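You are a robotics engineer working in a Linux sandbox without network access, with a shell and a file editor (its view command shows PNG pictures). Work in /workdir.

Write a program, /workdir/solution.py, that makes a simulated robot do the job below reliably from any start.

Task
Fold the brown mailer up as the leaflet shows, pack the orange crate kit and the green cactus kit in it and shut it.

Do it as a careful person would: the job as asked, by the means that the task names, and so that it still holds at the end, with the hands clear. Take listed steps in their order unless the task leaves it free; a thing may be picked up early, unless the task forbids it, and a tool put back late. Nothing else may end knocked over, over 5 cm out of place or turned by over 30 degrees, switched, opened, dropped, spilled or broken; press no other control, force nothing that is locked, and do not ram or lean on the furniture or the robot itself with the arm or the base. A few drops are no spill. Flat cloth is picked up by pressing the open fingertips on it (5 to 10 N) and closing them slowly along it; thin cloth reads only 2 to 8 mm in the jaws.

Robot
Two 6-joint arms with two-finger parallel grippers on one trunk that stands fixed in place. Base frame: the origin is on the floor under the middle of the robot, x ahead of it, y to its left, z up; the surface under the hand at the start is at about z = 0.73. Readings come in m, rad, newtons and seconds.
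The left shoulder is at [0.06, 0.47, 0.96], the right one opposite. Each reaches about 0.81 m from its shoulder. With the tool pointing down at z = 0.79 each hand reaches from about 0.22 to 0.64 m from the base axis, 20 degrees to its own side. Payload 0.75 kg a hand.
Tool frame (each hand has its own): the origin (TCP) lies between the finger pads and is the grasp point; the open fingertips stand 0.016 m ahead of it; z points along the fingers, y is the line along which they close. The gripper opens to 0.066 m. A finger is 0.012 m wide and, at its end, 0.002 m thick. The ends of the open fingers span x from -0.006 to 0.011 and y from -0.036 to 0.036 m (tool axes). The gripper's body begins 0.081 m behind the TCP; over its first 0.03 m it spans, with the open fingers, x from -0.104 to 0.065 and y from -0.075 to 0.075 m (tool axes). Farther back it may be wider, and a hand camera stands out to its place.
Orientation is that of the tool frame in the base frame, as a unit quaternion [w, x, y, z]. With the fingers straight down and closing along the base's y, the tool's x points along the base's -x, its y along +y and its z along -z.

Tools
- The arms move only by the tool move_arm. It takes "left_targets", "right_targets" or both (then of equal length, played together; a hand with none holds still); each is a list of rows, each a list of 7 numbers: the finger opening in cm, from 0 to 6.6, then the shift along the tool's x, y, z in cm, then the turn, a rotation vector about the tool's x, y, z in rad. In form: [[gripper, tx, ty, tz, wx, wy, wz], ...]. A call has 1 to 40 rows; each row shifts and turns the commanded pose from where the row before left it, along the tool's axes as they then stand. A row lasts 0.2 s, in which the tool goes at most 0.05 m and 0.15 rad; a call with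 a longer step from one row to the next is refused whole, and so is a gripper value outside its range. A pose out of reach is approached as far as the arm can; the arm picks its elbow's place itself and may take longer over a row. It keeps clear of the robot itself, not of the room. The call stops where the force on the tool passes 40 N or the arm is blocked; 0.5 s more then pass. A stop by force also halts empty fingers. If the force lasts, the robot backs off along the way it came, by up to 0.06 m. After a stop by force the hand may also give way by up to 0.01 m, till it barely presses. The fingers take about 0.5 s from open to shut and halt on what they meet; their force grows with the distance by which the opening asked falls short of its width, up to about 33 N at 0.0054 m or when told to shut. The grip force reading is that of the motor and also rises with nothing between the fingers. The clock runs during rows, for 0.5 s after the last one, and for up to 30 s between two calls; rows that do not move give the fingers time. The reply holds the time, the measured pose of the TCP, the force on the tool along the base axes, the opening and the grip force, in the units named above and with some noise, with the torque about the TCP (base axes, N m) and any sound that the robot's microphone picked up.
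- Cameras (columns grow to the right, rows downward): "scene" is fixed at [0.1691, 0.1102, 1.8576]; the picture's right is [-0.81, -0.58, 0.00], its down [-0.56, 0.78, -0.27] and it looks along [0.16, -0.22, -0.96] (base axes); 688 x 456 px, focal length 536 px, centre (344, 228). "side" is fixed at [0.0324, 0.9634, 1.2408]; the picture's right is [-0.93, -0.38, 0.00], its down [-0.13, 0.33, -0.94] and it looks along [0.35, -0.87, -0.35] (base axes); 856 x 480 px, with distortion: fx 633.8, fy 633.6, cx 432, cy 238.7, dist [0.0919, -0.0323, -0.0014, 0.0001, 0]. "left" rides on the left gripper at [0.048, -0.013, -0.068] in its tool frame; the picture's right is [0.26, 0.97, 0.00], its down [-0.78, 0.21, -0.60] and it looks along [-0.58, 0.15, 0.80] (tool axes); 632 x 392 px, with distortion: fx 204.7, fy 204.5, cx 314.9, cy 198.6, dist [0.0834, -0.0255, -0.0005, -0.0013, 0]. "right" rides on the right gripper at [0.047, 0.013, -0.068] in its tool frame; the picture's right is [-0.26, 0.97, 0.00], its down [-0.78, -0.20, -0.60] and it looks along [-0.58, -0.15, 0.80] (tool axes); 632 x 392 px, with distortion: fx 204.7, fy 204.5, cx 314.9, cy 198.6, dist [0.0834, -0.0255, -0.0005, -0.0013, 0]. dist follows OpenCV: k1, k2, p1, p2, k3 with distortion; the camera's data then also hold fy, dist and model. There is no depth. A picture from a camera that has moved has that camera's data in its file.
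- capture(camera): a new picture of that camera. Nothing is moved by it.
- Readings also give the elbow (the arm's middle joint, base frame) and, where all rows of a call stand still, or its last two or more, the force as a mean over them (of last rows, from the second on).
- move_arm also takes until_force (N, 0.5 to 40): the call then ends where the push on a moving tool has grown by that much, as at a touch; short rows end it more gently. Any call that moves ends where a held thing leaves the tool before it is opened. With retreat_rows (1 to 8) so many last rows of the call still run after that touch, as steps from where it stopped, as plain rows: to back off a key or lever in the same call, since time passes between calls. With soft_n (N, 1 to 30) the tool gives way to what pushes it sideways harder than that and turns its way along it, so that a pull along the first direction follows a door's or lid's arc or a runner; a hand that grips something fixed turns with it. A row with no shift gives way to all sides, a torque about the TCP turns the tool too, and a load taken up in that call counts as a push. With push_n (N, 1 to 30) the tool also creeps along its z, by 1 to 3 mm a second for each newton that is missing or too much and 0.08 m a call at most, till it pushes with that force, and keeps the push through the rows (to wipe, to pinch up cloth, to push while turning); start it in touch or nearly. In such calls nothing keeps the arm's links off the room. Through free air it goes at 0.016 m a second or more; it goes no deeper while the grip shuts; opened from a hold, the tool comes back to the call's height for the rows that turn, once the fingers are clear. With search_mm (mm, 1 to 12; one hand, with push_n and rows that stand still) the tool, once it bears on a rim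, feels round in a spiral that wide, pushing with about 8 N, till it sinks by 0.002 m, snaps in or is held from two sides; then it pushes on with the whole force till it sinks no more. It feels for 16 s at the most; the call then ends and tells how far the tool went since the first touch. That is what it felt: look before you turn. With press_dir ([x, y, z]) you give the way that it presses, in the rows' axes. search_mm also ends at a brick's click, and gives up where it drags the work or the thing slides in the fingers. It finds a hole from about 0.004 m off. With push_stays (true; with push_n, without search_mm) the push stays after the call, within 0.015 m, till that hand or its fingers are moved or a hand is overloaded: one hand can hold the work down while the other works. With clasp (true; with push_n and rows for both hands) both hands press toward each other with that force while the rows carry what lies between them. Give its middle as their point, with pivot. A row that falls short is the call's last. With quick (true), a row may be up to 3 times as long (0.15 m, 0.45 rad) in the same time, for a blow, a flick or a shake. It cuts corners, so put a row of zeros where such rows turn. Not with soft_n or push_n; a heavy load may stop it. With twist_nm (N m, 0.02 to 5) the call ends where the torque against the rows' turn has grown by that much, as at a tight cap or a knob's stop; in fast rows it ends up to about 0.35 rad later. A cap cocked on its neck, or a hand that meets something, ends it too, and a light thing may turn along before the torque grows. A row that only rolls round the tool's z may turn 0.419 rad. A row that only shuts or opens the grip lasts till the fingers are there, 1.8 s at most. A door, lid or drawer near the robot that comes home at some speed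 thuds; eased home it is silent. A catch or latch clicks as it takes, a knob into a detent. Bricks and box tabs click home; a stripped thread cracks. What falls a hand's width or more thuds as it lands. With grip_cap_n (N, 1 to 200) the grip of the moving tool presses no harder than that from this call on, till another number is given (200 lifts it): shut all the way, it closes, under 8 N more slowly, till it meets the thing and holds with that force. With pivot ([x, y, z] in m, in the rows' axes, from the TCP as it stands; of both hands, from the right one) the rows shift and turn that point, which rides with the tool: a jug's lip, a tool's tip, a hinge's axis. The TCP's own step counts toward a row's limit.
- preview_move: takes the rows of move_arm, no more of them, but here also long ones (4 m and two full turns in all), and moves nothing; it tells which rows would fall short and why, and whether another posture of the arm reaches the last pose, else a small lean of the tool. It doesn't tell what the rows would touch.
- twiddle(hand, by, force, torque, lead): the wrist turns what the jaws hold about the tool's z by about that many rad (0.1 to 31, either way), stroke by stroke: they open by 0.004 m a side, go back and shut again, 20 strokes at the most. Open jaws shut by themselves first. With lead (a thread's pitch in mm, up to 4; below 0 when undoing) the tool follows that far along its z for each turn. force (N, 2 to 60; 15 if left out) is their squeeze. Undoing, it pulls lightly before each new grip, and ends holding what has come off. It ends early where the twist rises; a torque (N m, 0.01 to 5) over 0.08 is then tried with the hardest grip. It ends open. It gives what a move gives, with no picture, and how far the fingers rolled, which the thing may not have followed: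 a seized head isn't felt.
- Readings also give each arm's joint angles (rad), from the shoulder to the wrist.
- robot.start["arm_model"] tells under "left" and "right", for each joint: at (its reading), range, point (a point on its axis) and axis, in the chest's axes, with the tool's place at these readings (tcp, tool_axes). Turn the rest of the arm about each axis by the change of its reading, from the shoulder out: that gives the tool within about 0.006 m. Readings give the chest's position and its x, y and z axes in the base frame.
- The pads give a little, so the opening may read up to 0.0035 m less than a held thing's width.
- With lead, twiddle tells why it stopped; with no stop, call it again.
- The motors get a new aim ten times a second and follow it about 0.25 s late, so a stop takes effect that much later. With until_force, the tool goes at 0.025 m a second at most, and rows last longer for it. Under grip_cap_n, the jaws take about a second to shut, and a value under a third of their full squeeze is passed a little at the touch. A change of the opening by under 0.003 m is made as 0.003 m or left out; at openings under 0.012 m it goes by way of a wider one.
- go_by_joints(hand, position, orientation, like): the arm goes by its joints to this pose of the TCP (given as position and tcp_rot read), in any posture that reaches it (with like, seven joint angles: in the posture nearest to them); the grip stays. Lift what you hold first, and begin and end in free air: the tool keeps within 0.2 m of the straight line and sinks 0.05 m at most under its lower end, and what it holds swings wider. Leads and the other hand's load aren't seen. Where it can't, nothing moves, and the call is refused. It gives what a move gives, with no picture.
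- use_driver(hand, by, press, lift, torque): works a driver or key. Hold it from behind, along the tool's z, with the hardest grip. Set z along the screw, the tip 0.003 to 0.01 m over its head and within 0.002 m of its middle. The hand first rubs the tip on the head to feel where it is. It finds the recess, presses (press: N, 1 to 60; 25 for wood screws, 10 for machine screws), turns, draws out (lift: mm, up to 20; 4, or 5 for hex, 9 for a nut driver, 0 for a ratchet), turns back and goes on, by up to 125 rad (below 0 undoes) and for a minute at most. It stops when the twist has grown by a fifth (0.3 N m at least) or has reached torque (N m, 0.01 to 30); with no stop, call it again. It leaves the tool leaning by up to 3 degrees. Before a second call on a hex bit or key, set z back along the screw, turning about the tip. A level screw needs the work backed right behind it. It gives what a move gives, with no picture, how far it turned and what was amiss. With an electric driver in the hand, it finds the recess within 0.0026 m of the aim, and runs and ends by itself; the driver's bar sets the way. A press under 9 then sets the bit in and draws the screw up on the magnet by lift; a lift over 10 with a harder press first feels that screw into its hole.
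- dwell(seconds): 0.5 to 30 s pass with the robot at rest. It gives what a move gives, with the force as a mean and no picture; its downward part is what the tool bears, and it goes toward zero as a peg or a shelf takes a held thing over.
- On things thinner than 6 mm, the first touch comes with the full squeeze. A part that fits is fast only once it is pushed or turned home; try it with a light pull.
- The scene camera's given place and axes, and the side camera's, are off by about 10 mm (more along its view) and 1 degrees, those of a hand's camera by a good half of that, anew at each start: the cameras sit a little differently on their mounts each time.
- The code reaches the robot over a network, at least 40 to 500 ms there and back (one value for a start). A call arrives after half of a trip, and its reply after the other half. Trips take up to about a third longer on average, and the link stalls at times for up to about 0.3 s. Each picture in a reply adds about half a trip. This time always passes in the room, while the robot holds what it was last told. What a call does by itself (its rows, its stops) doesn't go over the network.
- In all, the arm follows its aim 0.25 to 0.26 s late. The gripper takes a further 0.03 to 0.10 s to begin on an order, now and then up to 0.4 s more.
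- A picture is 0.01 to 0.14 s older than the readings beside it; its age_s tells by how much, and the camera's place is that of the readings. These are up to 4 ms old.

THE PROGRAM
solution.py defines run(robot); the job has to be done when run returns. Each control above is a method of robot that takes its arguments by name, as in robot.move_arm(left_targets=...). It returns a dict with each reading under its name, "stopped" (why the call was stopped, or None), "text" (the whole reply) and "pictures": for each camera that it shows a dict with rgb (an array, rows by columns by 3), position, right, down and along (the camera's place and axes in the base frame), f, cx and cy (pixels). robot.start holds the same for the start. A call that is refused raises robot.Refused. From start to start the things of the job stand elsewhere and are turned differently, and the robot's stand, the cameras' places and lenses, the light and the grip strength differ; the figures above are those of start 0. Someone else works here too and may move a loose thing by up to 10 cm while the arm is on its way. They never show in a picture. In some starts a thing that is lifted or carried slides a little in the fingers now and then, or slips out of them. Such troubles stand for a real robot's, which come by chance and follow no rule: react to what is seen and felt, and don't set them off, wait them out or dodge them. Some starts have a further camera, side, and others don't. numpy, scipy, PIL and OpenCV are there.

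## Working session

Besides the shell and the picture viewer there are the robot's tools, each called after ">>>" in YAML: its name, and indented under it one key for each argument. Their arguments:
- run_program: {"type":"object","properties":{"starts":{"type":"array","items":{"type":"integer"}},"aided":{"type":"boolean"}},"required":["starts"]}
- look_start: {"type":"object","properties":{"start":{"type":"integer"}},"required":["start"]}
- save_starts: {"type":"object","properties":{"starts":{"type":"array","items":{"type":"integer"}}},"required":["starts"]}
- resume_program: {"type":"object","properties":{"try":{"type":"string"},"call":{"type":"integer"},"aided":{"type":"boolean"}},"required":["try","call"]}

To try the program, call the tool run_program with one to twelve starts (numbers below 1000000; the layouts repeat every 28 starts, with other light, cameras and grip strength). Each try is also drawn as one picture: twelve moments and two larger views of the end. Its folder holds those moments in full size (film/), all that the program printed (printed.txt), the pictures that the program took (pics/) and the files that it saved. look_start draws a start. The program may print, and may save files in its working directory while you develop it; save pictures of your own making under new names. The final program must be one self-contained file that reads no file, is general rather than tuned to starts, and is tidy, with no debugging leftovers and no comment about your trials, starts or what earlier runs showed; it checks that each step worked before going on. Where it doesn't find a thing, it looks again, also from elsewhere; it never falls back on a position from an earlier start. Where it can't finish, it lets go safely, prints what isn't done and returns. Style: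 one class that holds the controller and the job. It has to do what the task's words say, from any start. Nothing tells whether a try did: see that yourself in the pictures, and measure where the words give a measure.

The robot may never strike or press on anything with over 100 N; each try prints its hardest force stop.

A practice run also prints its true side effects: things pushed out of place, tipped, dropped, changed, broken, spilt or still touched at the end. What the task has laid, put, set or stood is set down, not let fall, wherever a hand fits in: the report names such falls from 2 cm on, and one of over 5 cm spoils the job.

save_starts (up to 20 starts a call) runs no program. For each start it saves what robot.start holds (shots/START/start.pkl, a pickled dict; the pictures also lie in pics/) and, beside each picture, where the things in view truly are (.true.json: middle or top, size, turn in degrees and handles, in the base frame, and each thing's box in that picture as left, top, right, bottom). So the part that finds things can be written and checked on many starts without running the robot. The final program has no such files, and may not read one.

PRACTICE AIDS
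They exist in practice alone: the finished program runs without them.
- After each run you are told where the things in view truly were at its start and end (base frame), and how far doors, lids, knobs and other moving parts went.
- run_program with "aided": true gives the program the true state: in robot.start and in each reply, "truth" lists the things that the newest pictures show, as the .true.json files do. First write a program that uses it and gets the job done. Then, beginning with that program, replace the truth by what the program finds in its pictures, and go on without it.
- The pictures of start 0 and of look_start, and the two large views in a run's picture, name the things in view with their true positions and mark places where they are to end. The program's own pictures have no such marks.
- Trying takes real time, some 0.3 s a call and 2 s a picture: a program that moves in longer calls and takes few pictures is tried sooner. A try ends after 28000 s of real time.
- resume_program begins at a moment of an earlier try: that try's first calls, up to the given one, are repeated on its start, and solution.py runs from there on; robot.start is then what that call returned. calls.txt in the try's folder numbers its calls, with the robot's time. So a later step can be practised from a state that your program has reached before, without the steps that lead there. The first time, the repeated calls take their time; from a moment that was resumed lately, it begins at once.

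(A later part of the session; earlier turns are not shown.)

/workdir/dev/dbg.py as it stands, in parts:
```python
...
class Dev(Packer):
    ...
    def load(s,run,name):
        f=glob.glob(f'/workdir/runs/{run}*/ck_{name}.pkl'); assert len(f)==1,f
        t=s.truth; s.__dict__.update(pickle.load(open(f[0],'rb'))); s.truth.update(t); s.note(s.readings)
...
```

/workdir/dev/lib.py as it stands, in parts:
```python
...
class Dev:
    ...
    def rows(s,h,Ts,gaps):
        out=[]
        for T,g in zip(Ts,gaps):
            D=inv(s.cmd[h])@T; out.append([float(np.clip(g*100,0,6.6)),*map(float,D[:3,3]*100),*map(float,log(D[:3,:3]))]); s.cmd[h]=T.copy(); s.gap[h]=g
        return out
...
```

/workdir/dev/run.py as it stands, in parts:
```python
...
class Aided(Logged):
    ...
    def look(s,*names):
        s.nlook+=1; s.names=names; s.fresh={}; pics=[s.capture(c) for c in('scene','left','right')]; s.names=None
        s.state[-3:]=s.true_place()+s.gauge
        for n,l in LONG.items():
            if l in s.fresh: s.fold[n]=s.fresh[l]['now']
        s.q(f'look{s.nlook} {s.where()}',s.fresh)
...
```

>>> run_program:
  starts: [112,113,117,123,133,139]
  aided: true

```text
start 112: the program ran to its end; ended at 78 s after 61 calls; force stops 0; side effects: none; picture: runs/083_start112/film.png
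truly, at the start (base frame, m): brown mailer middle [0.333, -0.262, 0.731], turned -72.0 degrees; orange crate kit middle [0.326, 0.1, 0.738], turned 3.0 degrees; brown mailer inside top [0.337, -0.261, 0.733], turned -72.0 degrees; green cactus kit middle [0.512, -0.007, 0.739], turned -73.0 degrees; brown mailer front wall middle [0.25, -0.289, 0.731], turned to 0.0 degrees (shut 90.0, open 0.0); brown mailer right outer wall middle [0.37, -0.376, 0.731], turned to -0.0 degrees (shut 90.0, open 0.0); brown mailer right front ear middle [0.285, -0.393, 0.731], turned to -0.0 degrees (shut 90.0, open 0.0); brown mailer back wall middle [0.417, -0.235, 0.731], turned to -0.0 degrees (shut 90.0, open 0.0); brown mailer right wall top middle [0.381, -0.409, 0.731], turned to 0.0 degrees (shut 90.0, open 0.0); brown mailer right back ear middle [0.45, -0.34, 0.731], turned to 0.0 degrees (shut 90.0, open 0.0); brown mailer left inner wall middle [0.275, -0.082, 0.731], turned to 0.0 degrees (shut 90.0, open 0.0); brown mailer left outer wall middle [0.297, -0.148, 0.731], turned to -0.0 degrees (shut 90.0, open 0.0); brown mailer right inner wall middle [0.391, -0.442, 0.731], turned to 0.0 degrees (shut 90.0, open 0.0); brown mailer left front ear middle [0.217, -0.184, 0.731], turned to -0.0 degrees (shut 90.0, open 0.0); pink-potted cactus middle [0.43, 0.215, 0.753], turned -81.0 degrees; brown mailer left back ear middle [0.382, -0.131, 0.731], turned to 0.0 degrees (shut 90.0, open 0.0)
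truly, at the end (base frame, m): brown mailer middle [0.333, -0.262, 0.731], turned -72.0 degrees; orange crate kit middle [0.326, 0.1, 0.738], turned 3.0 degrees; brown mailer inside top [0.337, -0.261, 0.733], turned -72.0 degrees; green cactus kit middle [0.512, -0.007, 0.739], turned -73.0 degrees; brown mailer left back ear middle [0.382, -0.131, 0.731], turned to 0.0 degrees (shut 90.0, open 0.0); brown mailer left outer wall middle [0.297, -0.148, 0.731], turned to -0.0 degrees (shut 90.0, open 0.0); brown mailer back wall middle [0.417, -0.235, 0.731], turned to -0.0 degrees (shut 90.0, open 0.0); brown mailer left wall top middle [0.286, -0.114, 0.731], turned to 0.0 degrees (shut 90.0, open 0.0); brown mailer left inner wall middle [0.275, -0.082, 0.731], turned to 0.0 degrees (shut 90.0, open 0.0); brown mailer left lid wing middle [0.469, -0.113, 0.731], turned to 0.0 degrees (shut 90.0, open 0.0); brown mailer left front ear middle [0.217, -0.184, 0.731], turned to -0.0 degrees (shut 90.0, open 0.0); brown mailer lid middle [0.499, -0.208, 0.731], turned to -0.0 degrees (shut 90.0, open 0.0); brown mailer front wall middle [0.25, -0.289, 0.731], turned to 0.0 degrees (shut 90.0, open 0.0); pink-potted cactus middle [0.43, 0.215, 0.753], turned -81.0 degrees; brown mailer right back ear middle [0.45, -0.34, 0.731], turned to 0.0 degrees (shut 90.0, open 0.0); blue-potted cactus middle [0.49, 0.215, 0.745], turned -63.0 degrees
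truly, parts that move: brown mailer front wall turns from 90 (shut) to 0 (open) degrees: 0 at the start, 0 to 0 on the way, 0 at the end; brown mailer right outer wall turns from 90 (shut) to 0 (open) degrees: -0 at the start, -0 to -0 on the way, -0 at the end; brown mailer right front ear turns from 90 (shut) to 0 (open) degrees: -0 at the start, -0 to -0 on the way, -0 at the end; brown mailer back wall turns from 90 (shut) to 0 (open) degrees: -0 at the start, -0 to -0 on the way, -0 at the end; brown mailer right wall top turns from 90 (shut) to 0 (open) degrees: 0 at the start, 0 to 0 on the way, 0 at the end; brown mailer right back ear turns from 90 (shut) to 0 (open) degrees: 0 at the start, 0 to 0 on the way, 0 at the end; brown mailer left inner wall turns from 90 (shut) to 0 (open) degrees: 0 at the start, 0 to 0 on the way, 0 at the end; brown mailer left outer wall turns from 90 (shut) to 0 (open) degrees: -0 at the start, -0 to -0 on the way, -0 at the end

start 113: the program ran to its end; ended at 83 s after 61 calls; force stops 0; side effects: none; picture: runs/083_start113/film.png
truly, at the start (base frame, m): brown mailer middle [0.398, -0.201, 0.731], turned -36.0 degrees; orange crate kit middle [0.574, 0.127, 0.738], turned 65.0 degrees; brown mailer inside top [0.401, -0.198, 0.733], turned -36.0 degrees; green cactus kit middle [0.332, 0.078, 0.739], turned 34.0 degrees; pink-potted cactus middle [0.43, 0.215, 0.753], turned -81.0 degrees; brown mailer left lid wing middle [0.419, -0.001, 0.731], turned to 0.0 degrees (shut 90.0, open 0.0); brown mailer left back ear middle [0.36, -0.066, 0.731], turned to 0.0 degrees (shut 90.0, open 0.0); blue-potted cactus middle [0.49, 0.215, 0.745], turned -63.0 degrees; brown mailer right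 front ear middle [0.437, -0.336, 0.731], turned to -0.0 degrees (shut 90.0, open 0.0); red-potted cactus middle [0.43, 0.275, 0.745], turned -90.0 degrees; brown mailer front wall middle [0.347, -0.272, 0.731], turned to 0.0 degrees (shut 90.0, open 0.0); brown mailer right outer wall middle [0.496, -0.271, 0.731], turned to -0.0 degrees (shut 90.0, open 0.0); brown mailer right wall top middle [0.524, -0.292, 0.731], turned to 0.0 degrees (shut 90.0, open 0.0); brown mailer left inner wall middle [0.245, -0.09, 0.731], turned to 0.0 degrees (shut 90.0, open 0.0); brown mailer left wall top middle [0.273, -0.11, 0.731], turned to 0.0 degrees (shut 90.0, open 0.0); brown mailer right inner wall middle [0.552, -0.312, 0.731], turned to 0.0 degrees (shut 90.0, open 0.0)
truly, at the end (base frame, m): brown mailer middle [0.398, -0.201, 0.731], turned -36.0 degrees; orange crate kit middle [0.574, 0.127, 0.738], turned 65.0 degrees; brown mailer inside top [0.401, -0.198, 0.733], turned -36.0 degrees; green cactus kit middle [0.332, 0.078, 0.739], turned 34.0 degrees; brown mailer left outer wall middle [0.301, -0.131, 0.731], turned to -0.0 degrees (shut 90.0, open 0.0); brown mailer back wall middle [0.45, -0.13, 0.731], turned to -0.0 degrees (shut 90.0, open 0.0); brown mailer left back ear middle [0.36, -0.066, 0.731], turned to 0.0 degrees (shut 90.0, open 0.0); brown mailer left lid wing middle [0.419, -0.001, 0.731], turned to 0.0 degrees (shut 90.0, open 0.0); brown mailer front wall middle [0.347, -0.272, 0.731], turned to 0.0 degrees (shut 90.0, open 0.0); brown mailer left wall top middle [0.273, -0.11, 0.731], turned to 0.0 degrees (shut 90.0, open 0.0); brown mailer left front ear middle [0.258, -0.207, 0.731], turned to -0.0 degrees (shut 90.0, open 0.0);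 brown mailer left inner wall middle [0.245, -0.09, 0.731], turned to 0.0 degrees (shut 90.0, open 0.0); pink-potted cactus middle [0.43, 0.215, 0.753], turned -81.0 degrees; brown mailer right outer wall middle [0.496, -0.271, 0.731], turned to -0.0 degrees (shut 90.0, open 0.0); brown mailer lid middle [0.501, -0.06, 0.731], turned to -0.0 degrees (shut 90.0, open 0.0); brown mailer right back ear middle [0.538, -0.195, 0.731], turned to 0.0 degrees (shut 90.0, open 0.0)
truly, parts that move: brown mailer left lid wing turns from 90 (shut) to 0 (open) degrees: 0 at the start, 0 to 0 on the way, 0 at the end; brown mailer left back ear turns from 90 (shut) to 0 (open) degrees: 0 at the start, 0 to 0 on the way, 0 at the end; brown mailer right front ear turns from 90 (shut) to 0 (open) degrees: -0 at the start, -0 to -0 on the way, -0 at the end; brown mailer front wall turns from 90 (shut) to 0 (open) degrees: 0 at the start, 0 to 0 on the way, 0 at the end; brown mailer right outer wall turns from 90 (shut) to 0 (open) degrees: -0 at the start, -0 to -0 on the way, -0 at the end; brown mailer right wall top turns from 90 (shut) to 0 (open) degrees: 0 at the start, 0 to 0 on the way, 0 at the end; brown mailer left inner wall turns from 90 (shut) to 0 (open) degrees: 0 at the start, 0 to 0 on the way, 0 at the end; brown mailer left wall top turns from 90 (shut) to 0 (open) degrees: 0 at the start, 0 to 0 on the way, 0 at the end

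start 117: the program ran to its end; ended at 111 s after 84 calls; force stops 0; side effects: none; picture: runs/083_start117/film.png
truly, at the start (base frame, m): brown mailer middle [0.316, -0.049, 0.731], turned -127.0 degrees; orange crate kit middle [0.605, 0.172, 0.738], turned -48.0 degrees; brown mailer inside top [0.319, -0.052, 0.733], turned -127.0 degrees; green cactus kit middle [0.594, 0.057, 0.739], turned -159.0 degrees; brown mailer back wall middle [0.386, -0.102, 0.731], turned to -0.0 degrees (shut 90.0, open 0.0); brown mailer left inner wall middle [0.43, 0.102, 0.731], turned to 0.0 degrees (shut 90.0, open 0.0); brown mailer right back ear middle [0.319, -0.189, 0.731], turned to 0.0 degrees (shut 90.0, open 0.0); brown mailer left front ear middle [0.313, 0.091, 0.731], turned to -0.0 degrees (shut 90.0, open 0.0); brown mailer left wall top middle [0.409, 0.074, 0.731], turned to 0.0 degrees (shut 90.0, open 0.0); pink-potted cactus middle [0.43, 0.315, 0.753], turned -81.0 degrees; brown mailer right outer wall middle [0.243, -0.145, 0.731], turned to -0.0 degrees (shut 90.0, open 0.0); brown mailer left outer wall middle [0.388, 0.047, 0.731], turned to -0.0 degrees (shut 90.0, open 0.0); brown mailer lid middle [0.455, -0.154, 0.731], turned to -0.0 degrees (shut 90.0, open 0.0); brown mailer right wall top middle [0.222, -0.173, 0.731], turned to 0.0 degrees (shut 90.0, open 0.0); brown mailer right lid wing middle [0.395, -0.235, 0.731], turned to 0.0 degrees (shut 90.0, open 0.0); blue-potted cactus middle [0.49, 0.315, 0.745], turned -63.0 degrees
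truly, at the end (base frame, m): brown mailer middle [0.316, -0.049, 0.731], turned -127.0 degrees; orange crate kit middle [0.35, 0.292, 0.738], turned 45.0 degrees; brown mailer inside top [0.319, -0.052, 0.733], turned -127.0 degrees; green cactus kit middle [0.594, 0.057, 0.739], turned -159.0 degrees; brown mailer right lid wing middle [0.395, -0.235, 0.731], turned to 0.0 degrees (shut 90.0, open 0.0); brown mailer right back ear middle [0.319, -0.189, 0.731], turned to 0.0 degrees (shut 90.0, open 0.0); brown mailer left front ear middle [0.313, 0.091, 0.731], turned to -0.0 degrees (shut 90.0, open 0.0); brown mailer left inner wall middle [0.43, 0.102, 0.731], turned to 0.0 degrees (shut 90.0, open 0.0); brown mailer left wall top middle [0.409, 0.074, 0.731], turned to 0.0 degrees (shut 90.0, open 0.0); pink-potted cactus middle [0.43, 0.315, 0.753], turned -81.0 degrees; brown mailer left outer wall middle [0.388, 0.047, 0.731], turned to -0.0 degrees (shut 90.0, open 0.0); brown mailer lid middle [0.455, -0.154, 0.731], turned to -0.0 degrees (shut 90.0, open 0.0); blue-potted cactus middle [0.49, 0.315, 0.745], turned -63.0 degrees; brown mailer right wall top middle [0.222, -0.173, 0.731], turned to 0.0 degrees (shut 90.0, open 0.0); brown mailer back wall middle [0.386, -0.102, 0.731], turned to -0.0 degrees (shut 90.0, open 0.0); brown mailer right outer wall middle [0.243, -0.145, 0.731], turned to -0.0 degrees (shut 90.0, open 0.0)
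truly, parts that move: brown mailer back wall turns from 90 (shut) to 0 (open) degrees: -0 at the start, -0 to -0 on the way, -0 at the end; brown mailer left inner wall turns from 90 (shut) to 0 (open) degrees: 0 at the start, 0 to 0 on the way, 0 at the end; brown mailer right back ear turns from 90 (shut) to 0 (open) degrees: 0 at the start, 0 to 0 on the way, 0 at the end; brown mailer left front ear turns from 90 (shut) to 0 (open) degrees: -0 at the start, -0 to -0 on the way, -0 at the end; brown mailer left wall top turns from 90 (shut) to 0 (open) degrees: 0 at the start, 0 to 0 on the way, 0 at the end; brown mailer right outer wall turns from 90 (shut) to 0 (open) degrees: -0 at the start, -0 to -0 on the way, -0 at the end; brown mailer left outer wall turns from 90 (shut) to 0 (open) degrees: -0 at the start, -0 to -0 on the way, -0 at the end; brown mailer lid turns from 90 (shut) to 0 (open) degrees: -0 at the start, -0 to -0 on the way, -0 at the end

start 123: the program ran to its end; ended at 480 s after 338 calls; force stops 5, the hardest at 45 N; side effects: cs pink tipped; cs pink was pushed out of place; mailer is still touched; picture: runs/083_start123/film.png
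truly, at the start (base frame, m): brown mailer middle [0.493, -0.171, 0.731], turned 138.0 degrees; orange crate kit middle [0.341, 0.092, 0.738], turned 165.0 degrees; brown mailer inside top [0.491, -0.174, 0.733], turned 138.0 degrees; green cactus kit middle [0.568, 0.124, 0.739], turned -72.0 degrees; brown mailer right inner wall middle [0.353, -0.044, 0.731], turned to 0.0 degrees (shut 90.0, open 0.0); pink-potted cactus middle [0.48, 0.215, 0.753], turned -81.0 degrees; brown mailer right wall top middle [0.379, -0.067, 0.731], turned to 0.0 degrees (shut 90.0, open 0.0); brown mailer right front ear middle [0.47, -0.033, 0.731], turned to -0.0 degrees (shut 90.0, open 0.0); brown mailer right outer wall middle [0.404, -0.09, 0.731], turned to -0.0 degrees (shut 90.0, open 0.0); red-potted cactus middle [0.48, 0.275, 0.745], turned -90.0 degrees; brown mailer right back ear middle [0.354, -0.161, 0.731], turned to 0.0 degrees (shut 90.0, open 0.0); blue-potted cactus middle [0.54, 0.215, 0.745], turned -63.0 degrees; brown mailer right lid wing middle [0.302, -0.233, 0.731], turned to 0.0 degrees (shut 90.0, open 0.0); brown mailer back wall middle [0.434, -0.236, 0.731], turned to -0.0 degrees (shut 90.0, open 0.0); brown mailer lid middle [0.376, -0.3, 0.731], turned to -0.0 degrees (shut 90.0, open 0.0); yellow-potted cactus middle [0.54, 0.275, 0.747], turned -72.0 degrees
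truly, at the end (base frame, m): brown mailer middle [0.394, -0.04, 0.731], turned -98.0 degrees; orange crate kit middle [0.351, 0.291, 0.738], turned 44.0 degrees; brown mailer inside top [0.398, -0.04, 0.733], turned -98.0 degrees; green cactus kit middle [0.351, 0.41, 0.739], turned 45.0 degrees; brown mailer front wall middle [0.307, -0.028, 0.732], turned to 1.1 degrees (shut 90.0, open 0.0); brown mailer right front ear middle [0.294, -0.137, 0.733], turned to 1.1 degrees (shut 90.0, open 0.0); brown mailer back wall middle [0.466, -0.05, 0.759], turned to 59.3 degrees (shut 90.0, open 0.0); brown mailer right inner wall middle [0.369, -0.227, 0.732], turned to -0.1 degrees (shut 90.0, open 0.0); brown mailer right wall top middle [0.373, -0.193, 0.732], turned to -0.1 degrees (shut 90.0, open 0.0); brown mailer left outer wall middle [0.41, 0.079, 0.732], turned to 0.1 degrees (shut 90.0, open 0.0); brown mailer right back ear middle [0.433, -0.139, 0.77], turned to 70.9 degrees (shut 90.0, open 0.0); brown mailer right outer wall middle [0.378, -0.159, 0.732], turned to 0.1 degrees (shut 90.0, open 0.0); brown mailer left front ear middle [0.323, 0.081, 0.732], turned to 0.9 degrees (shut 90.0, open 0.0); brown mailer left back ear middle [0.481, 0.059, 0.757], turned to -1.2 degrees (shut 90.0, open 0.0); brown mailer left wall top middle [0.415, 0.114, 0.732], turned to -0.0 degrees (shut 90.0, open 0.0); brown mailer lid middle [0.515, -0.056, 0.83], turned to -6.0 degrees (shut 90.0, open 0.0)
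truly, parts that move: brown mailer right inner wall turns from 90 (shut) to 0 (open) degrees: 0 at the start, -0.2 to 0 on the way, -0.1 at the end; brown mailer right wall top turns from 90 (shut) to 0 (open) degrees: 0 at the start, -0.1 to 0 on the way, -0.1 at the end; brown mailer right front ear turns from 90 (shut) to 0 (open) degrees: -0 at the start, -0 to 1.2 on the way, 1.1 at the end; brown mailer right outer wall turns from 90 (shut) to 0 (open) degrees: -0 at the start, -0 to 0.4 on the way, 0.1 at the end; brown mailer right back ear turns from 90 (shut) to 0 (open) degrees: 0 at the start, -1.8 to 140 on the way, 70.9 at the end; brown mailer right lid wing turns from 90 (shut) to 0 (open) degrees: 0 at the start, -2 to 89.6 on the way, -1.8 at the end; brown mailer back wall turns from 90 (shut) to 0 (open) degrees: -0 at the start, -0.1 to 135.4 on the way, 59.3 at the end; brown mailer lid turns from 90 (shut) to 0 (open) degrees: -0 at the start, -19.1 to 13.1 on the way, -6 at the end

start 133: the program ran to its end; ended at 482 s after 290 calls; force stops 0; side effects: mailer is still touched; picture: runs/083_start133/film.png
truly, at the start (base frame, m): brown mailer middle [0.297, -0.045, 0.731], turned -93.0 degrees; orange crate kit middle [0.491, 0.193, 0.738], turned -96.0 degrees; brown mailer inside top [0.301, -0.046, 0.733], turned -93.0 degrees; green cactus kit middle [0.346, 0.296, 0.739], turned -103.0 degrees; brown mailer left inner wall middle [0.308, 0.143, 0.731], turned to 0.0 degrees (shut 90.0, open 0.0); brown mailer left wall top middle [0.306, 0.109, 0.731], turned to 0.0 degrees (shut 90.0, open 0.0); brown mailer left outer wall middle [0.304, 0.074, 0.731], turned to -0.0 degrees (shut 90.0, open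 0.0); pink-potted cactus middle [0.43, 0.365, 0.753], turned -81.0 degrees; brown mailer left back ear middle [0.39, 0.059, 0.731], turned to 0.0 degrees (shut 90.0, open 0.0); blue-potted cactus middle [0.49, 0.365, 0.745], turned -63.0 degrees; brown mailer left lid wing middle [0.477, 0.044, 0.731], turned to 0.0 degrees (shut 90.0, open 0.0); brown mailer left front ear middle [0.217, 0.07, 0.731], turned to -0.0 degrees (shut 90.0, open 0.0); red-potted cactus middle [0.43, 0.425, 0.745], turned -90.0 degrees; brown mailer front wall middle [0.209, -0.04, 0.731], turned to 0.0 degrees (shut 90.0, open 0.0); white-potted cactus middle [0.55, 0.365, 0.749], turned -45.0 degrees; brown mailer right outer wall middle [0.29, -0.165, 0.731], turned to -0.0 degrees (shut 90.0, open 0.0)
truly, at the end (base frame, m): brown mailer middle [0.39, -0.029, 0.731], turned -79.0 degrees; orange crate kit middle [0.345, 0.414, 0.738], turned 45.0 degrees; brown mailer inside top [0.394, -0.028, 0.733], turned -79.0 degrees; green cactus kit middle [0.346, 0.296, 0.739], turned -103.0 degrees; brown mailer front wall middle [0.324, -0.041, 0.761], turned to 70.3 degrees (shut 90.0, open 0.0); brown mailer left front ear middle [0.301, 0.066, 0.759], turned to -5.6 degrees (shut 90.0, open 0.0); brown mailer back wall middle [0.461, -0.015, 0.759], turned to 59.6 degrees (shut 90.0, open 0.0); brown mailer right front ear middle [0.364, -0.129, 0.768], turned to 69.7 degrees (shut 90.0, open 0.0); brown mailer right back ear middle [0.457, -0.11, 0.77], turned to 72.3 degrees (shut 90.0, open 0.0); brown mailer right outer wall middle [0.412, -0.147, 0.731], turned to 0.0 degrees (shut 90.0, open 0.0); brown mailer left inner wall middle [0.354, 0.157, 0.732], turned to -0.0 degrees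 (shut 90.0, open 0.0); brown mailer left wall top middle [0.36, 0.123, 0.732], turned to -0.0 degrees (shut 90.0, open 0.0); brown mailer left back ear middle [0.422, 0.071, 0.77], turned to 74.5 degrees (shut 90.0, open 0.0); brown mailer left outer wall middle [0.367, 0.089, 0.732], turned to 0.1 degrees (shut 90.0, open 0.0); brown mailer right wall top middle [0.419, -0.181, 0.732], turned to 0.4 degrees (shut 90.0, open 0.0); brown mailer lid middle [0.509, -0.006, 0.829], turned to -7.1 degrees (shut 90.0, open 0.0)
truly, parts that move: brown mailer left inner wall turns from 90 (shut) to 0 (open) degrees: 0 at the start, 0 to 0 on the way, -0 at the end; brown mailer left wall top turns from 90 (shut) to 0 (open) degrees: 0 at the start, -0.1 to 0 on the way, -0 at the end; brown mailer left outer wall turns from 90 (shut) to 0 (open) degrees: -0 at the start, -0 to 0.8 on the way, 0.1 at the end; brown mailer left back ear turns from 90 (shut) to 0 (open) degrees: 0 at the start, -3.9 to 145.1 on the way, 74.5 at the end; brown mailer left lid wing turns from 90 (shut) to 0 (open) degrees: 0 at the start, 0 to 0.3 on the way, 0.3 at the end; brown mailer left front ear turns from 90 (shut) to 0 (open) degrees: -0 at the start, -19.3 to 1.4 on the way, -5.6 at the end; brown mailer front wall turns from 90 (shut) to 0 (open) degrees: 0 at the start, 0 to 143.6 on the way, 70.3 at the end; brown mailer right outer wall turns from 90 (shut) to 0 (open) degrees: -0 at the start, -0 to 0.6 on the way, 0 at the end

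start 139: the program ran to its end; ended at 9 s after 7 calls; force stops 0; side effects: none; picture: runs/083_start139/film.png
truly, at the start (base frame, m): brown mailer middle [0.362, -0.246, 0.731], turned -117.0 degrees; orange crate kit middle [0.587, -0.128, 0.738], turned 75.0 degrees; brown mailer inside top [0.366, -0.247, 0.733], turned -117.0 degrees; green cactus kit middle [0.29, 0.063, 0.739], turned -75.0 degrees; plant shelf board middle [0.475, 0.574, 0.734], turned -89.0 degrees; brown mailer right back ear middle [0.39, -0.383, 0.731], turned to 0.0 degrees (shut 90.0, open 0.0); plant shelf board middle [0.536, 0.574, 0.734], turned -91.0 degrees; brown mailer right lid wing middle [0.473, -0.414, 0.731], turned to 0.0 degrees (shut 90.0, open 0.0); brown mailer back wall middle [0.441, -0.285, 0.731], turned to -0.0 degrees (shut 90.0, open 0.0); brown mailer right outer wall middle [0.308, -0.353, 0.731], turned to -0.0 degrees (shut 90.0, open 0.0); brown mailer lid middle [0.518, -0.324, 0.731], turned to -0.0 degrees (shut 90.0, open 0.0); brown mailer right wall top middle [0.293, -0.384, 0.731], turned to 0.0 degrees (shut 90.0, open 0.0); brown mailer right inner wall middle [0.277, -0.415, 0.731], turned to 0.0 degrees (shut 90.0, open 0.0); plant shelf board middle [0.597, 0.574, 0.734], turned -90.0 degrees; brown mailer tuck flap middle [0.592, -0.361, 0.731], turned to -0.0 degrees (shut 90.0, open 0.0); brown mailer right front ear middle [0.235, -0.305, 0.731], turned to -0.0 degrees (shut 90.0, open 0.0)
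truly, at the end (base frame, m): brown mailer middle [0.362, -0.246, 0.731], turned -117.0 degrees; orange crate kit middle [0.587, -0.128, 0.738], turned 75.0 degrees; brown mailer inside top [0.366, -0.247, 0.733], turned -117.0 degrees; green cactus kit middle [0.29, 0.063, 0.739], turned -75.0 degrees; brown mailer right inner wall middle [0.277, -0.415, 0.731], turned to 0.0 degrees (shut 90.0, open 0.0); brown mailer right wall top middle [0.293, -0.384, 0.731], turned to 0.0 degrees (shut 90.0, open 0.0); brown mailer right outer wall middle [0.308, -0.353, 0.731], turned to -0.0 degrees (shut 90.0, open 0.0); brown mailer right back ear middle [0.39, -0.383, 0.731], turned to 0.0 degrees (shut 90.0, open 0.0); brown mailer right front ear middle [0.235, -0.305, 0.731], turned to -0.0 degrees (shut 90.0, open 0.0); brown mailer right lid wing middle [0.473, -0.414, 0.731], turned to 0.0 degrees (shut 90.0, open 0.0); red-potted cactus middle [0.48, 0.275, 0.745], turned -90.0 degrees; pink-potted cactus middle [0.48, 0.215, 0.753], turned -81.0 degrees; brown mailer back wall middle [0.441, -0.285, 0.731], turned to -0.0 degrees (shut 90.0, open 0.0); bare slate base middle [0.537, 0.4, 0.738], turned -90.0 degrees; yellow-potted cactus middle [0.54, 0.275, 0.747], turned -72.0 degrees; brown mailer front wall middle [0.284, -0.206, 0.731], turned to 0.0 degrees (shut 90.0, open 0.0)
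truly, parts that move: brown mailer right back ear turns from 90 (shut) to 0 (open) degrees: 0 at the start, 0 to 0 on the way, 0 at the end; brown mailer right lid wing turns from 90 (shut) to 0 (open) degrees: 0 at the start, 0 to 0 on the way, 0 at the end; brown mailer back wall turns from 90 (shut) to 0 (open) degrees: -0 at the start, -0 to -0 on the way, -0 at the end; brown mailer right outer wall turns from 90 (shut) to 0 (open) degrees: -0 at the start, -0 to -0 on the way, -0 at the end; brown mailer lid turns from 90 (shut) to 0 (open) degrees: -0 at the start, -0 to -0 on the way, -0 at the end; brown mailer right wall top turns from 90 (shut) to 0 (open) degrees: 0 at the start, 0 to 0 on the way, 0 at the end; brown mailer right inner wall turns from 90 (shut) to 0 (open) degrees: 0 at the start, 0 to 0 on the way, 0 at the end; brown mailer tuck flap turns from 90 (shut) to 0 (open) degrees: -0 at the start, -0 to -0 on the way, -0 at the end
```

```bash
cd /workdir; for s in 112 113 117 139; do echo "#### $s"; cut -c1-190 runs/083_start$s/log.txt | tail -12; done; for s in 123 133; do echo "#### $s"; cut -c1-170 runs/083_start$s/log.txt; done
```

```text
#### 112
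== 0 find the mailer (call 1, 1s, real 1s cpu 0s)
== 1 calibrate the arms (call 4, 7s, real 9s cpu 1s)
23 27s   calibrated {'scene': np.int64(1), 'left': np.int64(0), 'right': np.int64(5)} le-1,0,-3 g65.9 re-11,-0,-1 g65.9 | 333,-262,-72 
   gauge [8.5 6.9 0. ] yaw 0.4
42 52s   calibrated {'scene': np.int64(1), 'left': np.int64(0), 'right': np.int64(5)} le1,-2,1 g65.9 re-1,0,1 g65.9 | 333,-262,-72 
   gauge [8.  7.4 0. ] yaw 0.5
61 78s   calibrated {'scene': np.int64(1), 'left': np.int64(0), 'right': np.int64(6)} le-0,-2,-2 g65.9 re1,0,1 g65.9 | 333,-262,-72 
   gauge [8.1 7.4 0. ] yaw 0.5
GAVE UP could not calibrate the arms: its check failed
#### 113
== 0 find the mailer (call 1, 1s, real 1s cpu 1s)
== 1 calibrate the arms (call 4, 7s, real 9s cpu 2s)
23 28s   calibrated {'scene': np.int64(1), 'left': np.int64(0), 'right': np.int64(6)} le-1,0,-3 g66.0 re7,-0,0 g66.0 | 398,-201,-36 
   gauge [-0.4 -4.1  0. ] yaw -0.3
42 55s   calibrated {'scene': np.int64(0), 'left': np.int64(1), 'right': np.int64(6)} le5,-10,-1 g66.0 re-0,2,-1 g66.0 | 398,-201,-36 
   gauge [-1.3 -0.1  0. ] yaw -0.3
61 82s   calibrated {'scene': np.int64(0), 'left': np.int64(1), 'right': np.int64(6)} le-0,-1,-1 g66.0 re2,-0,-0 g66.0 | 398,-201,-36 
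   gauge [-1.2 -1.   0. ] yaw -0.3
GAVE UP could not calibrate the arms: its check failed
#### 117
== 1 calibrate the arms (call 4, 8s, real 9s cpu 2s)
23 32s   calibrated {'scene': np.int64(1), 'left': np.int64(6), 'right': np.int64(4)} le7,3,-2 g65.9 re-3,1,2 g65.9 | 316,-49,-127 
   gauge [ 0.1 -1.4  0. ] yaw -0.0
== 2 move the kits aside (call 24, 37s, real 55s cpu 5s)
   kit orange left [0.605, 0.172, 0.738] -48.0 0
44 71s   mishap: the green kit is out of reach le1,1,-0 g57.2 re-2,0,4 g65.9 | 316,-49,-127 
52 82s look7  | 316,-49,-127 
61 86s   mishap: the green kit is out of reach le2,-0,2 g65.7 re-1,-2,1 g65.9 | 316,-49,-127 
68 95s look12  | 316,-49,-127 
77 100s   mishap: the green kit is out of reach le-1,0,0 g65.9 re-3,-5,-1 g65.7 | 316,-49,-127 
84 109s look17  | 316,-49,-127 
GAVE UP could not move the kits aside: the green kit is out of reach
#### 139
== 0 find the mailer (call 1, 1s, real 1s cpu 0s)
GAVE UP could not find the mailer: its check failed
#### 123
== 0 find the mailer (call 1, 1s, real 1s cpu 0s)
== 1 calibrate the arms (call 4, 8s, real 8s cpu 1s)
23 30s   calibrated {'scene': np.int64(1), 'left': np.int64(5), 'right': np.int64(6)} le-0,1,-2 g66.0 re4,-1,2 g66.0 | 493,-171,138 
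   gauge [2.1 1.2 0. ] yaw 0.3
== 2 move the kits aside (call 24, 35s, real 53s cpu 5s)
   kit orange left [0.341, 0.092, 0.738] 165.0 0
   kit green left [0.568, 0.124, 0.739] -72.0 0
== 3 lay the blank square (call 56, 91s, real 124s cpu 6s)
60 95s look9 place_blank>press_blank:844 | 493,-171,138 
66 103s look10 place_blank>press_blank:856 | 436,-10,140 
70 107s look11 place_blank>press_blank:844 | 436,-10,140 
   STOPPED press_blank>move_in_step:865 stopped in row 7 (right hand): the force on the tool passed its limit at 40 N (the reading
72 112s   mishap: stopped in row 7 (right hand): the force on the tool passed its limit at 40 N (the readings are from after the stop); the commanded pose is now the meas
81 121s look12  | 434,25,157 
85 125s look13 place_blank>press_blank:844 | 434,25,157 
91 132s look14 place_blank>press_blank:856 | 443,25,179 
95 134s look15 place_blank>press_blank:844 | 443,25,179 
101 142s look16 place_blank>press_blank:856 | 430,-10,-160 
105 145s look17 place_blank>press_blank:844 | 430,-10,-160 
111 153s look18 place_blank>press_blank:856 | 398,-17,-138 
115 156s look19 place_blank>press_blank:844 | 398,-17,-138 
121 164s look20 place_blank>press_blank:856 | 363,-20,-113 
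125 166s look21 place_blank>press_blank:844 | 363,-20,-113 
   STOPPED press_blank>move_in_step:865 stopped in row 6 (right hand): the force on the tool passed its limit at 40 N (the reading
127 171s   mishap: stopped in row 6 (right hand): the force on the tool passed its limit at 40 N (the readings are from after the stop); the commanded pose is now the mea
136 181s look22  | 347,-32,-102 
140 184s look23 place_blank>press_blank:844 | 347,-32,-102 
146 190s look24 place_blank>press_blank:856 | 337,-41,-93 
== 4 calibrate the arms (call 147, 192s, real 285s cpu 8s)
166 215s   calibrated {'scene': np.int64(0), 'left': np.int64(5), 'right': np.int64(4)} le-0,2,-1 g65.8 re1,1,-0 g65.8 | 337,-41,-93 
   gauge [ 1.5 -1.3  0. ] yaw 0.9
== 5 lift the lid (call 167, 220s, real 327s cpu 11s)
172 224s look25 lift_lid>hold:699 | 337,-41,-93 
177 228s look26 lift_lid>pry:744 | 337,-41,-93 
185 237s look27 lift_lid:983 | 337,-40,-93 rw=33
193 248s look28 lift_lid>hold:699 | 335,-40,-94 rw=89
202 266s look29 lift_lid:998 | 333,-43,-95 B=37
206 269s look30 lift_lid>drag:721 | 381,-44,-95 B=33
== 6 lift the front wall (call 209, 275s, real 417s cpu 12s)
213 278s look31 lever_front:1018 | 382,-44,-95 B=33
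229 320s look32 lever_front:1032 | 388,-39,-95 
== 7 fold the back wall (call 230, 323s, real 506s cpu 12s)
235 328s look33 fold_back>hold:699 | 388,-39,-95 B=33 rw=51
245 349s look34 fold_back:1056 | 389,-40,-95 B=71 rw=51
== 8 fold the front wall (call 246, 351s, real 561s cpu 13s)
251 354s look35 fold_front>hold:699 | 389,-40,-95 B=71 L=-6 rw=51
262 375s look36 fold_front:1087 | 394,-39,-98 rw=51
== 9 fold the right ears (call 263, 377s, real 597s cpu 13s)
268 382s look37 hold_floor>hold:699 | 394,-39,-98 B=69 L=-6 rw=51
274 389s look38 fold_ears>crease:764 | 394,-39,-98 B=69 L=-6 rw=51
285 408s look39 fold_ears>fold_ear:1128 | 394,-39,-98 B=70 L=-6
293 419s look40 fold_ears>fold_ear:1128 | 394,-39,-98 B=59 L=-6 rbe=71
   STOPPED fold_ears>fold_ear:1129 stopped in row 3 (right hand): the force on the tool passed its limit at 40 N (the reading
294 421s   mishap: stopped in row 3 (right hand): the force on the tool passed its limit at 40 N (the readings are from after the stop); the commanded pose is now the mea
303 434s look41  | 393,-39,-98 rbe=71
308 440s look42 hold_floor>hold:699 | 393,-39,-98 B=59 L=-6 rbe=71
314 447s look43 fold_ears>fold_ear:1128 | 393,-39,-98 B=59 L=-6 rbe=71
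   STOPPED fold_ears>fold_ear:1129 stopped in row 3 (right hand): the force on the tool passed its limit at 45 N (the reading
315 450s   mishap: stopped in row 3 (right hand): the force on the tool passed its limit at 45 N (the readings are from after the stop); the commanded pose is now the mea
324 462s look44  | 394,-39,-98 rbe=71
329 468s look45 hold_floor>hold:699 | 394,-39,-98 B=59 L=-6 rbe=71
335 476s look46 fold_ears>fold_ear:1128 | 394,-39,-98 B=59 L=-6 rbe=71
   STOPPED fold_ears>fold_ear:1129 stopped in row 3 (right hand): the force on the tool passed its limit at 40 N (the reading
336 478s   mishap: stopped in row 3 (right hand): the force on the tool passed its limit at 40 N (the readings are from after the stop); the commanded pose is now the mea
   TEXT withdraw:785 right hand out of reach, approached as far as the arm can: row 1 (row 1: the arm would meet the robot's body; short by 0.011 m and 0.0 rad)
GAVE UP a pose is out of reach
#### 133
== 0 find the mailer (call 1, 1s, real 1s cpu 0s)
== 1 calibrate the arms (call 4, 8s, real 10s cpu 1s)
23 35s   calibrated {'scene': np.int64(1), 'left': np.int64(6), 'right': np.int64(6)} le-4,0,-4 g66.1 re4,1,1 g66.1 | 297,-45,-93 
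   gauge [-0.3 -6.5  0. ] yaw -0.8
== 2 move the kits aside (call 24, 40s, real 59s cpu 5s)
   kit orange left [0.491, 0.193, 0.738] -96.0 0
== 3 lay the blank square (call 45, 78s, real 115s cpu 6s)
49 82s look7 place_blank>press_blank:844 | 297,-45,-93 
55 90s look8 place_blank>press_blank:856 | 342,-39,-97 
59 94s look9 place_blank>press_blank:844 | 342,-39,-97 
65 102s look10 place_blank>press_blank:856 | 340,-37,-92 
== 4 calibrate the arms (call 66, 105s, real 161s cpu 6s)
85 130s   calibrated {'scene': np.int64(1), 'left': np.int64(5), 'right': np.int64(6)} le-1,-0,-1 g65.7 re-1,-2,1 g65.7 | 340,-37,-92 
   gauge [-0.4 -6.1  0. ] yaw -0.3
== 5 lift the lid (call 86, 135s, real 199s cpu 9s)
91 139s look11 lift_lid>hold:699 | 340,-37,-92 
96 144s look12 lift_lid>pry:744 | 341,-38,-92 
104 156s look13 lift_lid:983 | 341,-38,-92 rw=37
112 169s look14 lift_lid>hold:699 | 341,-37,-92 rw=90
121 188s look15 lift_lid:998 | 341,-41,-92 B=39
125 191s look16 lift_lid>drag:721 | 379,-42,-92 B=36
== 6 lift the front wall (call 128, 199s, real 312s cpu 10s)
132 202s look17 lever_front:1018 | 379,-41,-92 B=36
148 243s look18 lever_front:1032 | 389,-39,-93 rw=51
== 7 fold the back wall (call 149, 246s, real 387s cpu 11s)
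154 252s look19 fold_back>hold:699 | 389,-39,-93 F=24 B=36 rw=51
164 274s look20 fold_back:1056 | 390,-40,-93 F=24 B=73 rw=51
== 8 fold the front wall (call 165, 278s, real 428s cpu 11s)
170 281s look21 fold_front>hold:699 | 390,-40,-93 F=24 B=73 L=-7 rw=51
181 304s look22 fold_front:1087 | 402,-38,-100 lfe=-6 rw=51 rfe=-6
== 9 fold the right ears (call 182, 307s, real 479s cpu 11s)
187 312s look23 hold_floor>hold:699 | 402,-38,-100 F=74 B=70 L=-7 lfe=-6 rw=51 rfe=-6
193 320s look24 fold_ears>crease:764 | 402,-38,-100 F=74 B=70 L=-7 lfe=-6 rw=51 rfe=-6
204 341s look25 fold_ears>fold_ear:1128 | 402,-38,-100 F=74 B=71 lfe=-6 rw=-3 rfe=-6
212 354s look26 fold_ears>fold_ear:1128 | 402,-38,-100 F=74 B=59 L=-8 lfe=-6 rfe=-6 rbe=73
222 374s look27 fold_ears:1115 | 419,-29,-89 lfe=-6 rw=-3 rfe=10 rbe=73
227 381s look28 hold_floor>hold:699 | 419,-29,-89 F=80 B=60 L=-8 lfe=-6 rfe=10 rbe=73
232 387s look29 hold_floor>drag:721 | 362,-44,-91 F=80 B=60 L=-8 lfe=-6 rw=-3 rfe=10 rbe=72
237 394s look30 fold_ears>fold_ear:1128 | 362,-44,-91 F=80 B=60 L=-8 lfe=-6 rfe=10 rbe=72
247 413s look31 fold_ears:1115 | 390,-28,-79 L=-7 lfe=-6 rfe=16 rbe=72
252 421s look32 hold_floor>hold:699 | 390,-28,-79 F=80 B=62 L=-7 lfe=-6 rw=-3 rfe=16 rbe=72
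258 429s look33 fold_ears>fold_ear:1128 | 390,-29,-79 F=80 B=63 L=-7 lfe=-6 rfe=16 rbe=72
268 448s look34 fold_ears:1115 | 390,-29,-79 lfe=-6 rw=-3 rfe=70 rbe=72
== 10 fold the left ears (call 269, 451s, real 714s cpu 13s)
274 456s look35 hold_floor>hold:699 | 390,-29,-79 F=70 B=63 L=-7 lfe=-6 rw=-3 rfe=70 rbe=72
280 465s look36 fold_ears>fold_ear:1128 | 390,-29,-79 F=70 B=63 lfe=-6 rfe=70 rbe=72
288 478s look37 fold_ears>fold_ear:1128 | 390,-29,-79 F=70 B=60 L=-7 lfe=-6 lbe=74 rfe=70 rbe=72
   TEXT fold_ears>fold_ear:1129 left hand out of reach, approached as far as the arm can: row 1 (row 1: the arm would meet the robot's body; short by 0.02 m and 0.0 rad)
289 480s   mishap: a pose is out of reach le0,0,0 g0.0 re1,3,1 g25.8 | 390,-29,-79 F=70 B=60 L=-7 lfe=-6 lbe=74 rfe=70 rbe=72
   TEXT withdraw:776 left hand out of reach, approached as far as the arm can: row 1 (row 1: the arm would meet the robot's body; short by 0.004 m and 0.0 rad)
GAVE UP a pose is out of reach
```

```bash
cd /workdir && cat > dev/looks.py <<'E'
"""python3 dev/looks.py run start look... : the pictures of these looks, one row each"""
import sys,pickle,glob,cv2,numpy as np
d=glob.glob(f'/workdir/runs/{int(sys.argv[1]):03d}_start{sys.argv[2]}')[0]; log,pics=pickle.load(open(d+'/log.pkl','rb')); rows=[]
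for n in map(int,sys.argv[3:]):
    r=[cv2.imread(d+'/'+p['file']) for p in pics if p['look']==n and p['names'] is not None]
    r=[cv2.resize(i,(int(i.shape[1]*310/i.shape[0]),310),interpolation=cv2.INTER_AREA) for i in r]; r=np.hstack(r); rows.append(np.pad(r,((0,0),(0,max(0,1500-r.shape[1])),(0,0)))[:,:1500])
cv2.imwrite('/workdir/tmp/a.png',np.vstack(rows))
E
python3 dev/looks.py 83 133 18 22 26 37
```

```text
(no output)
```

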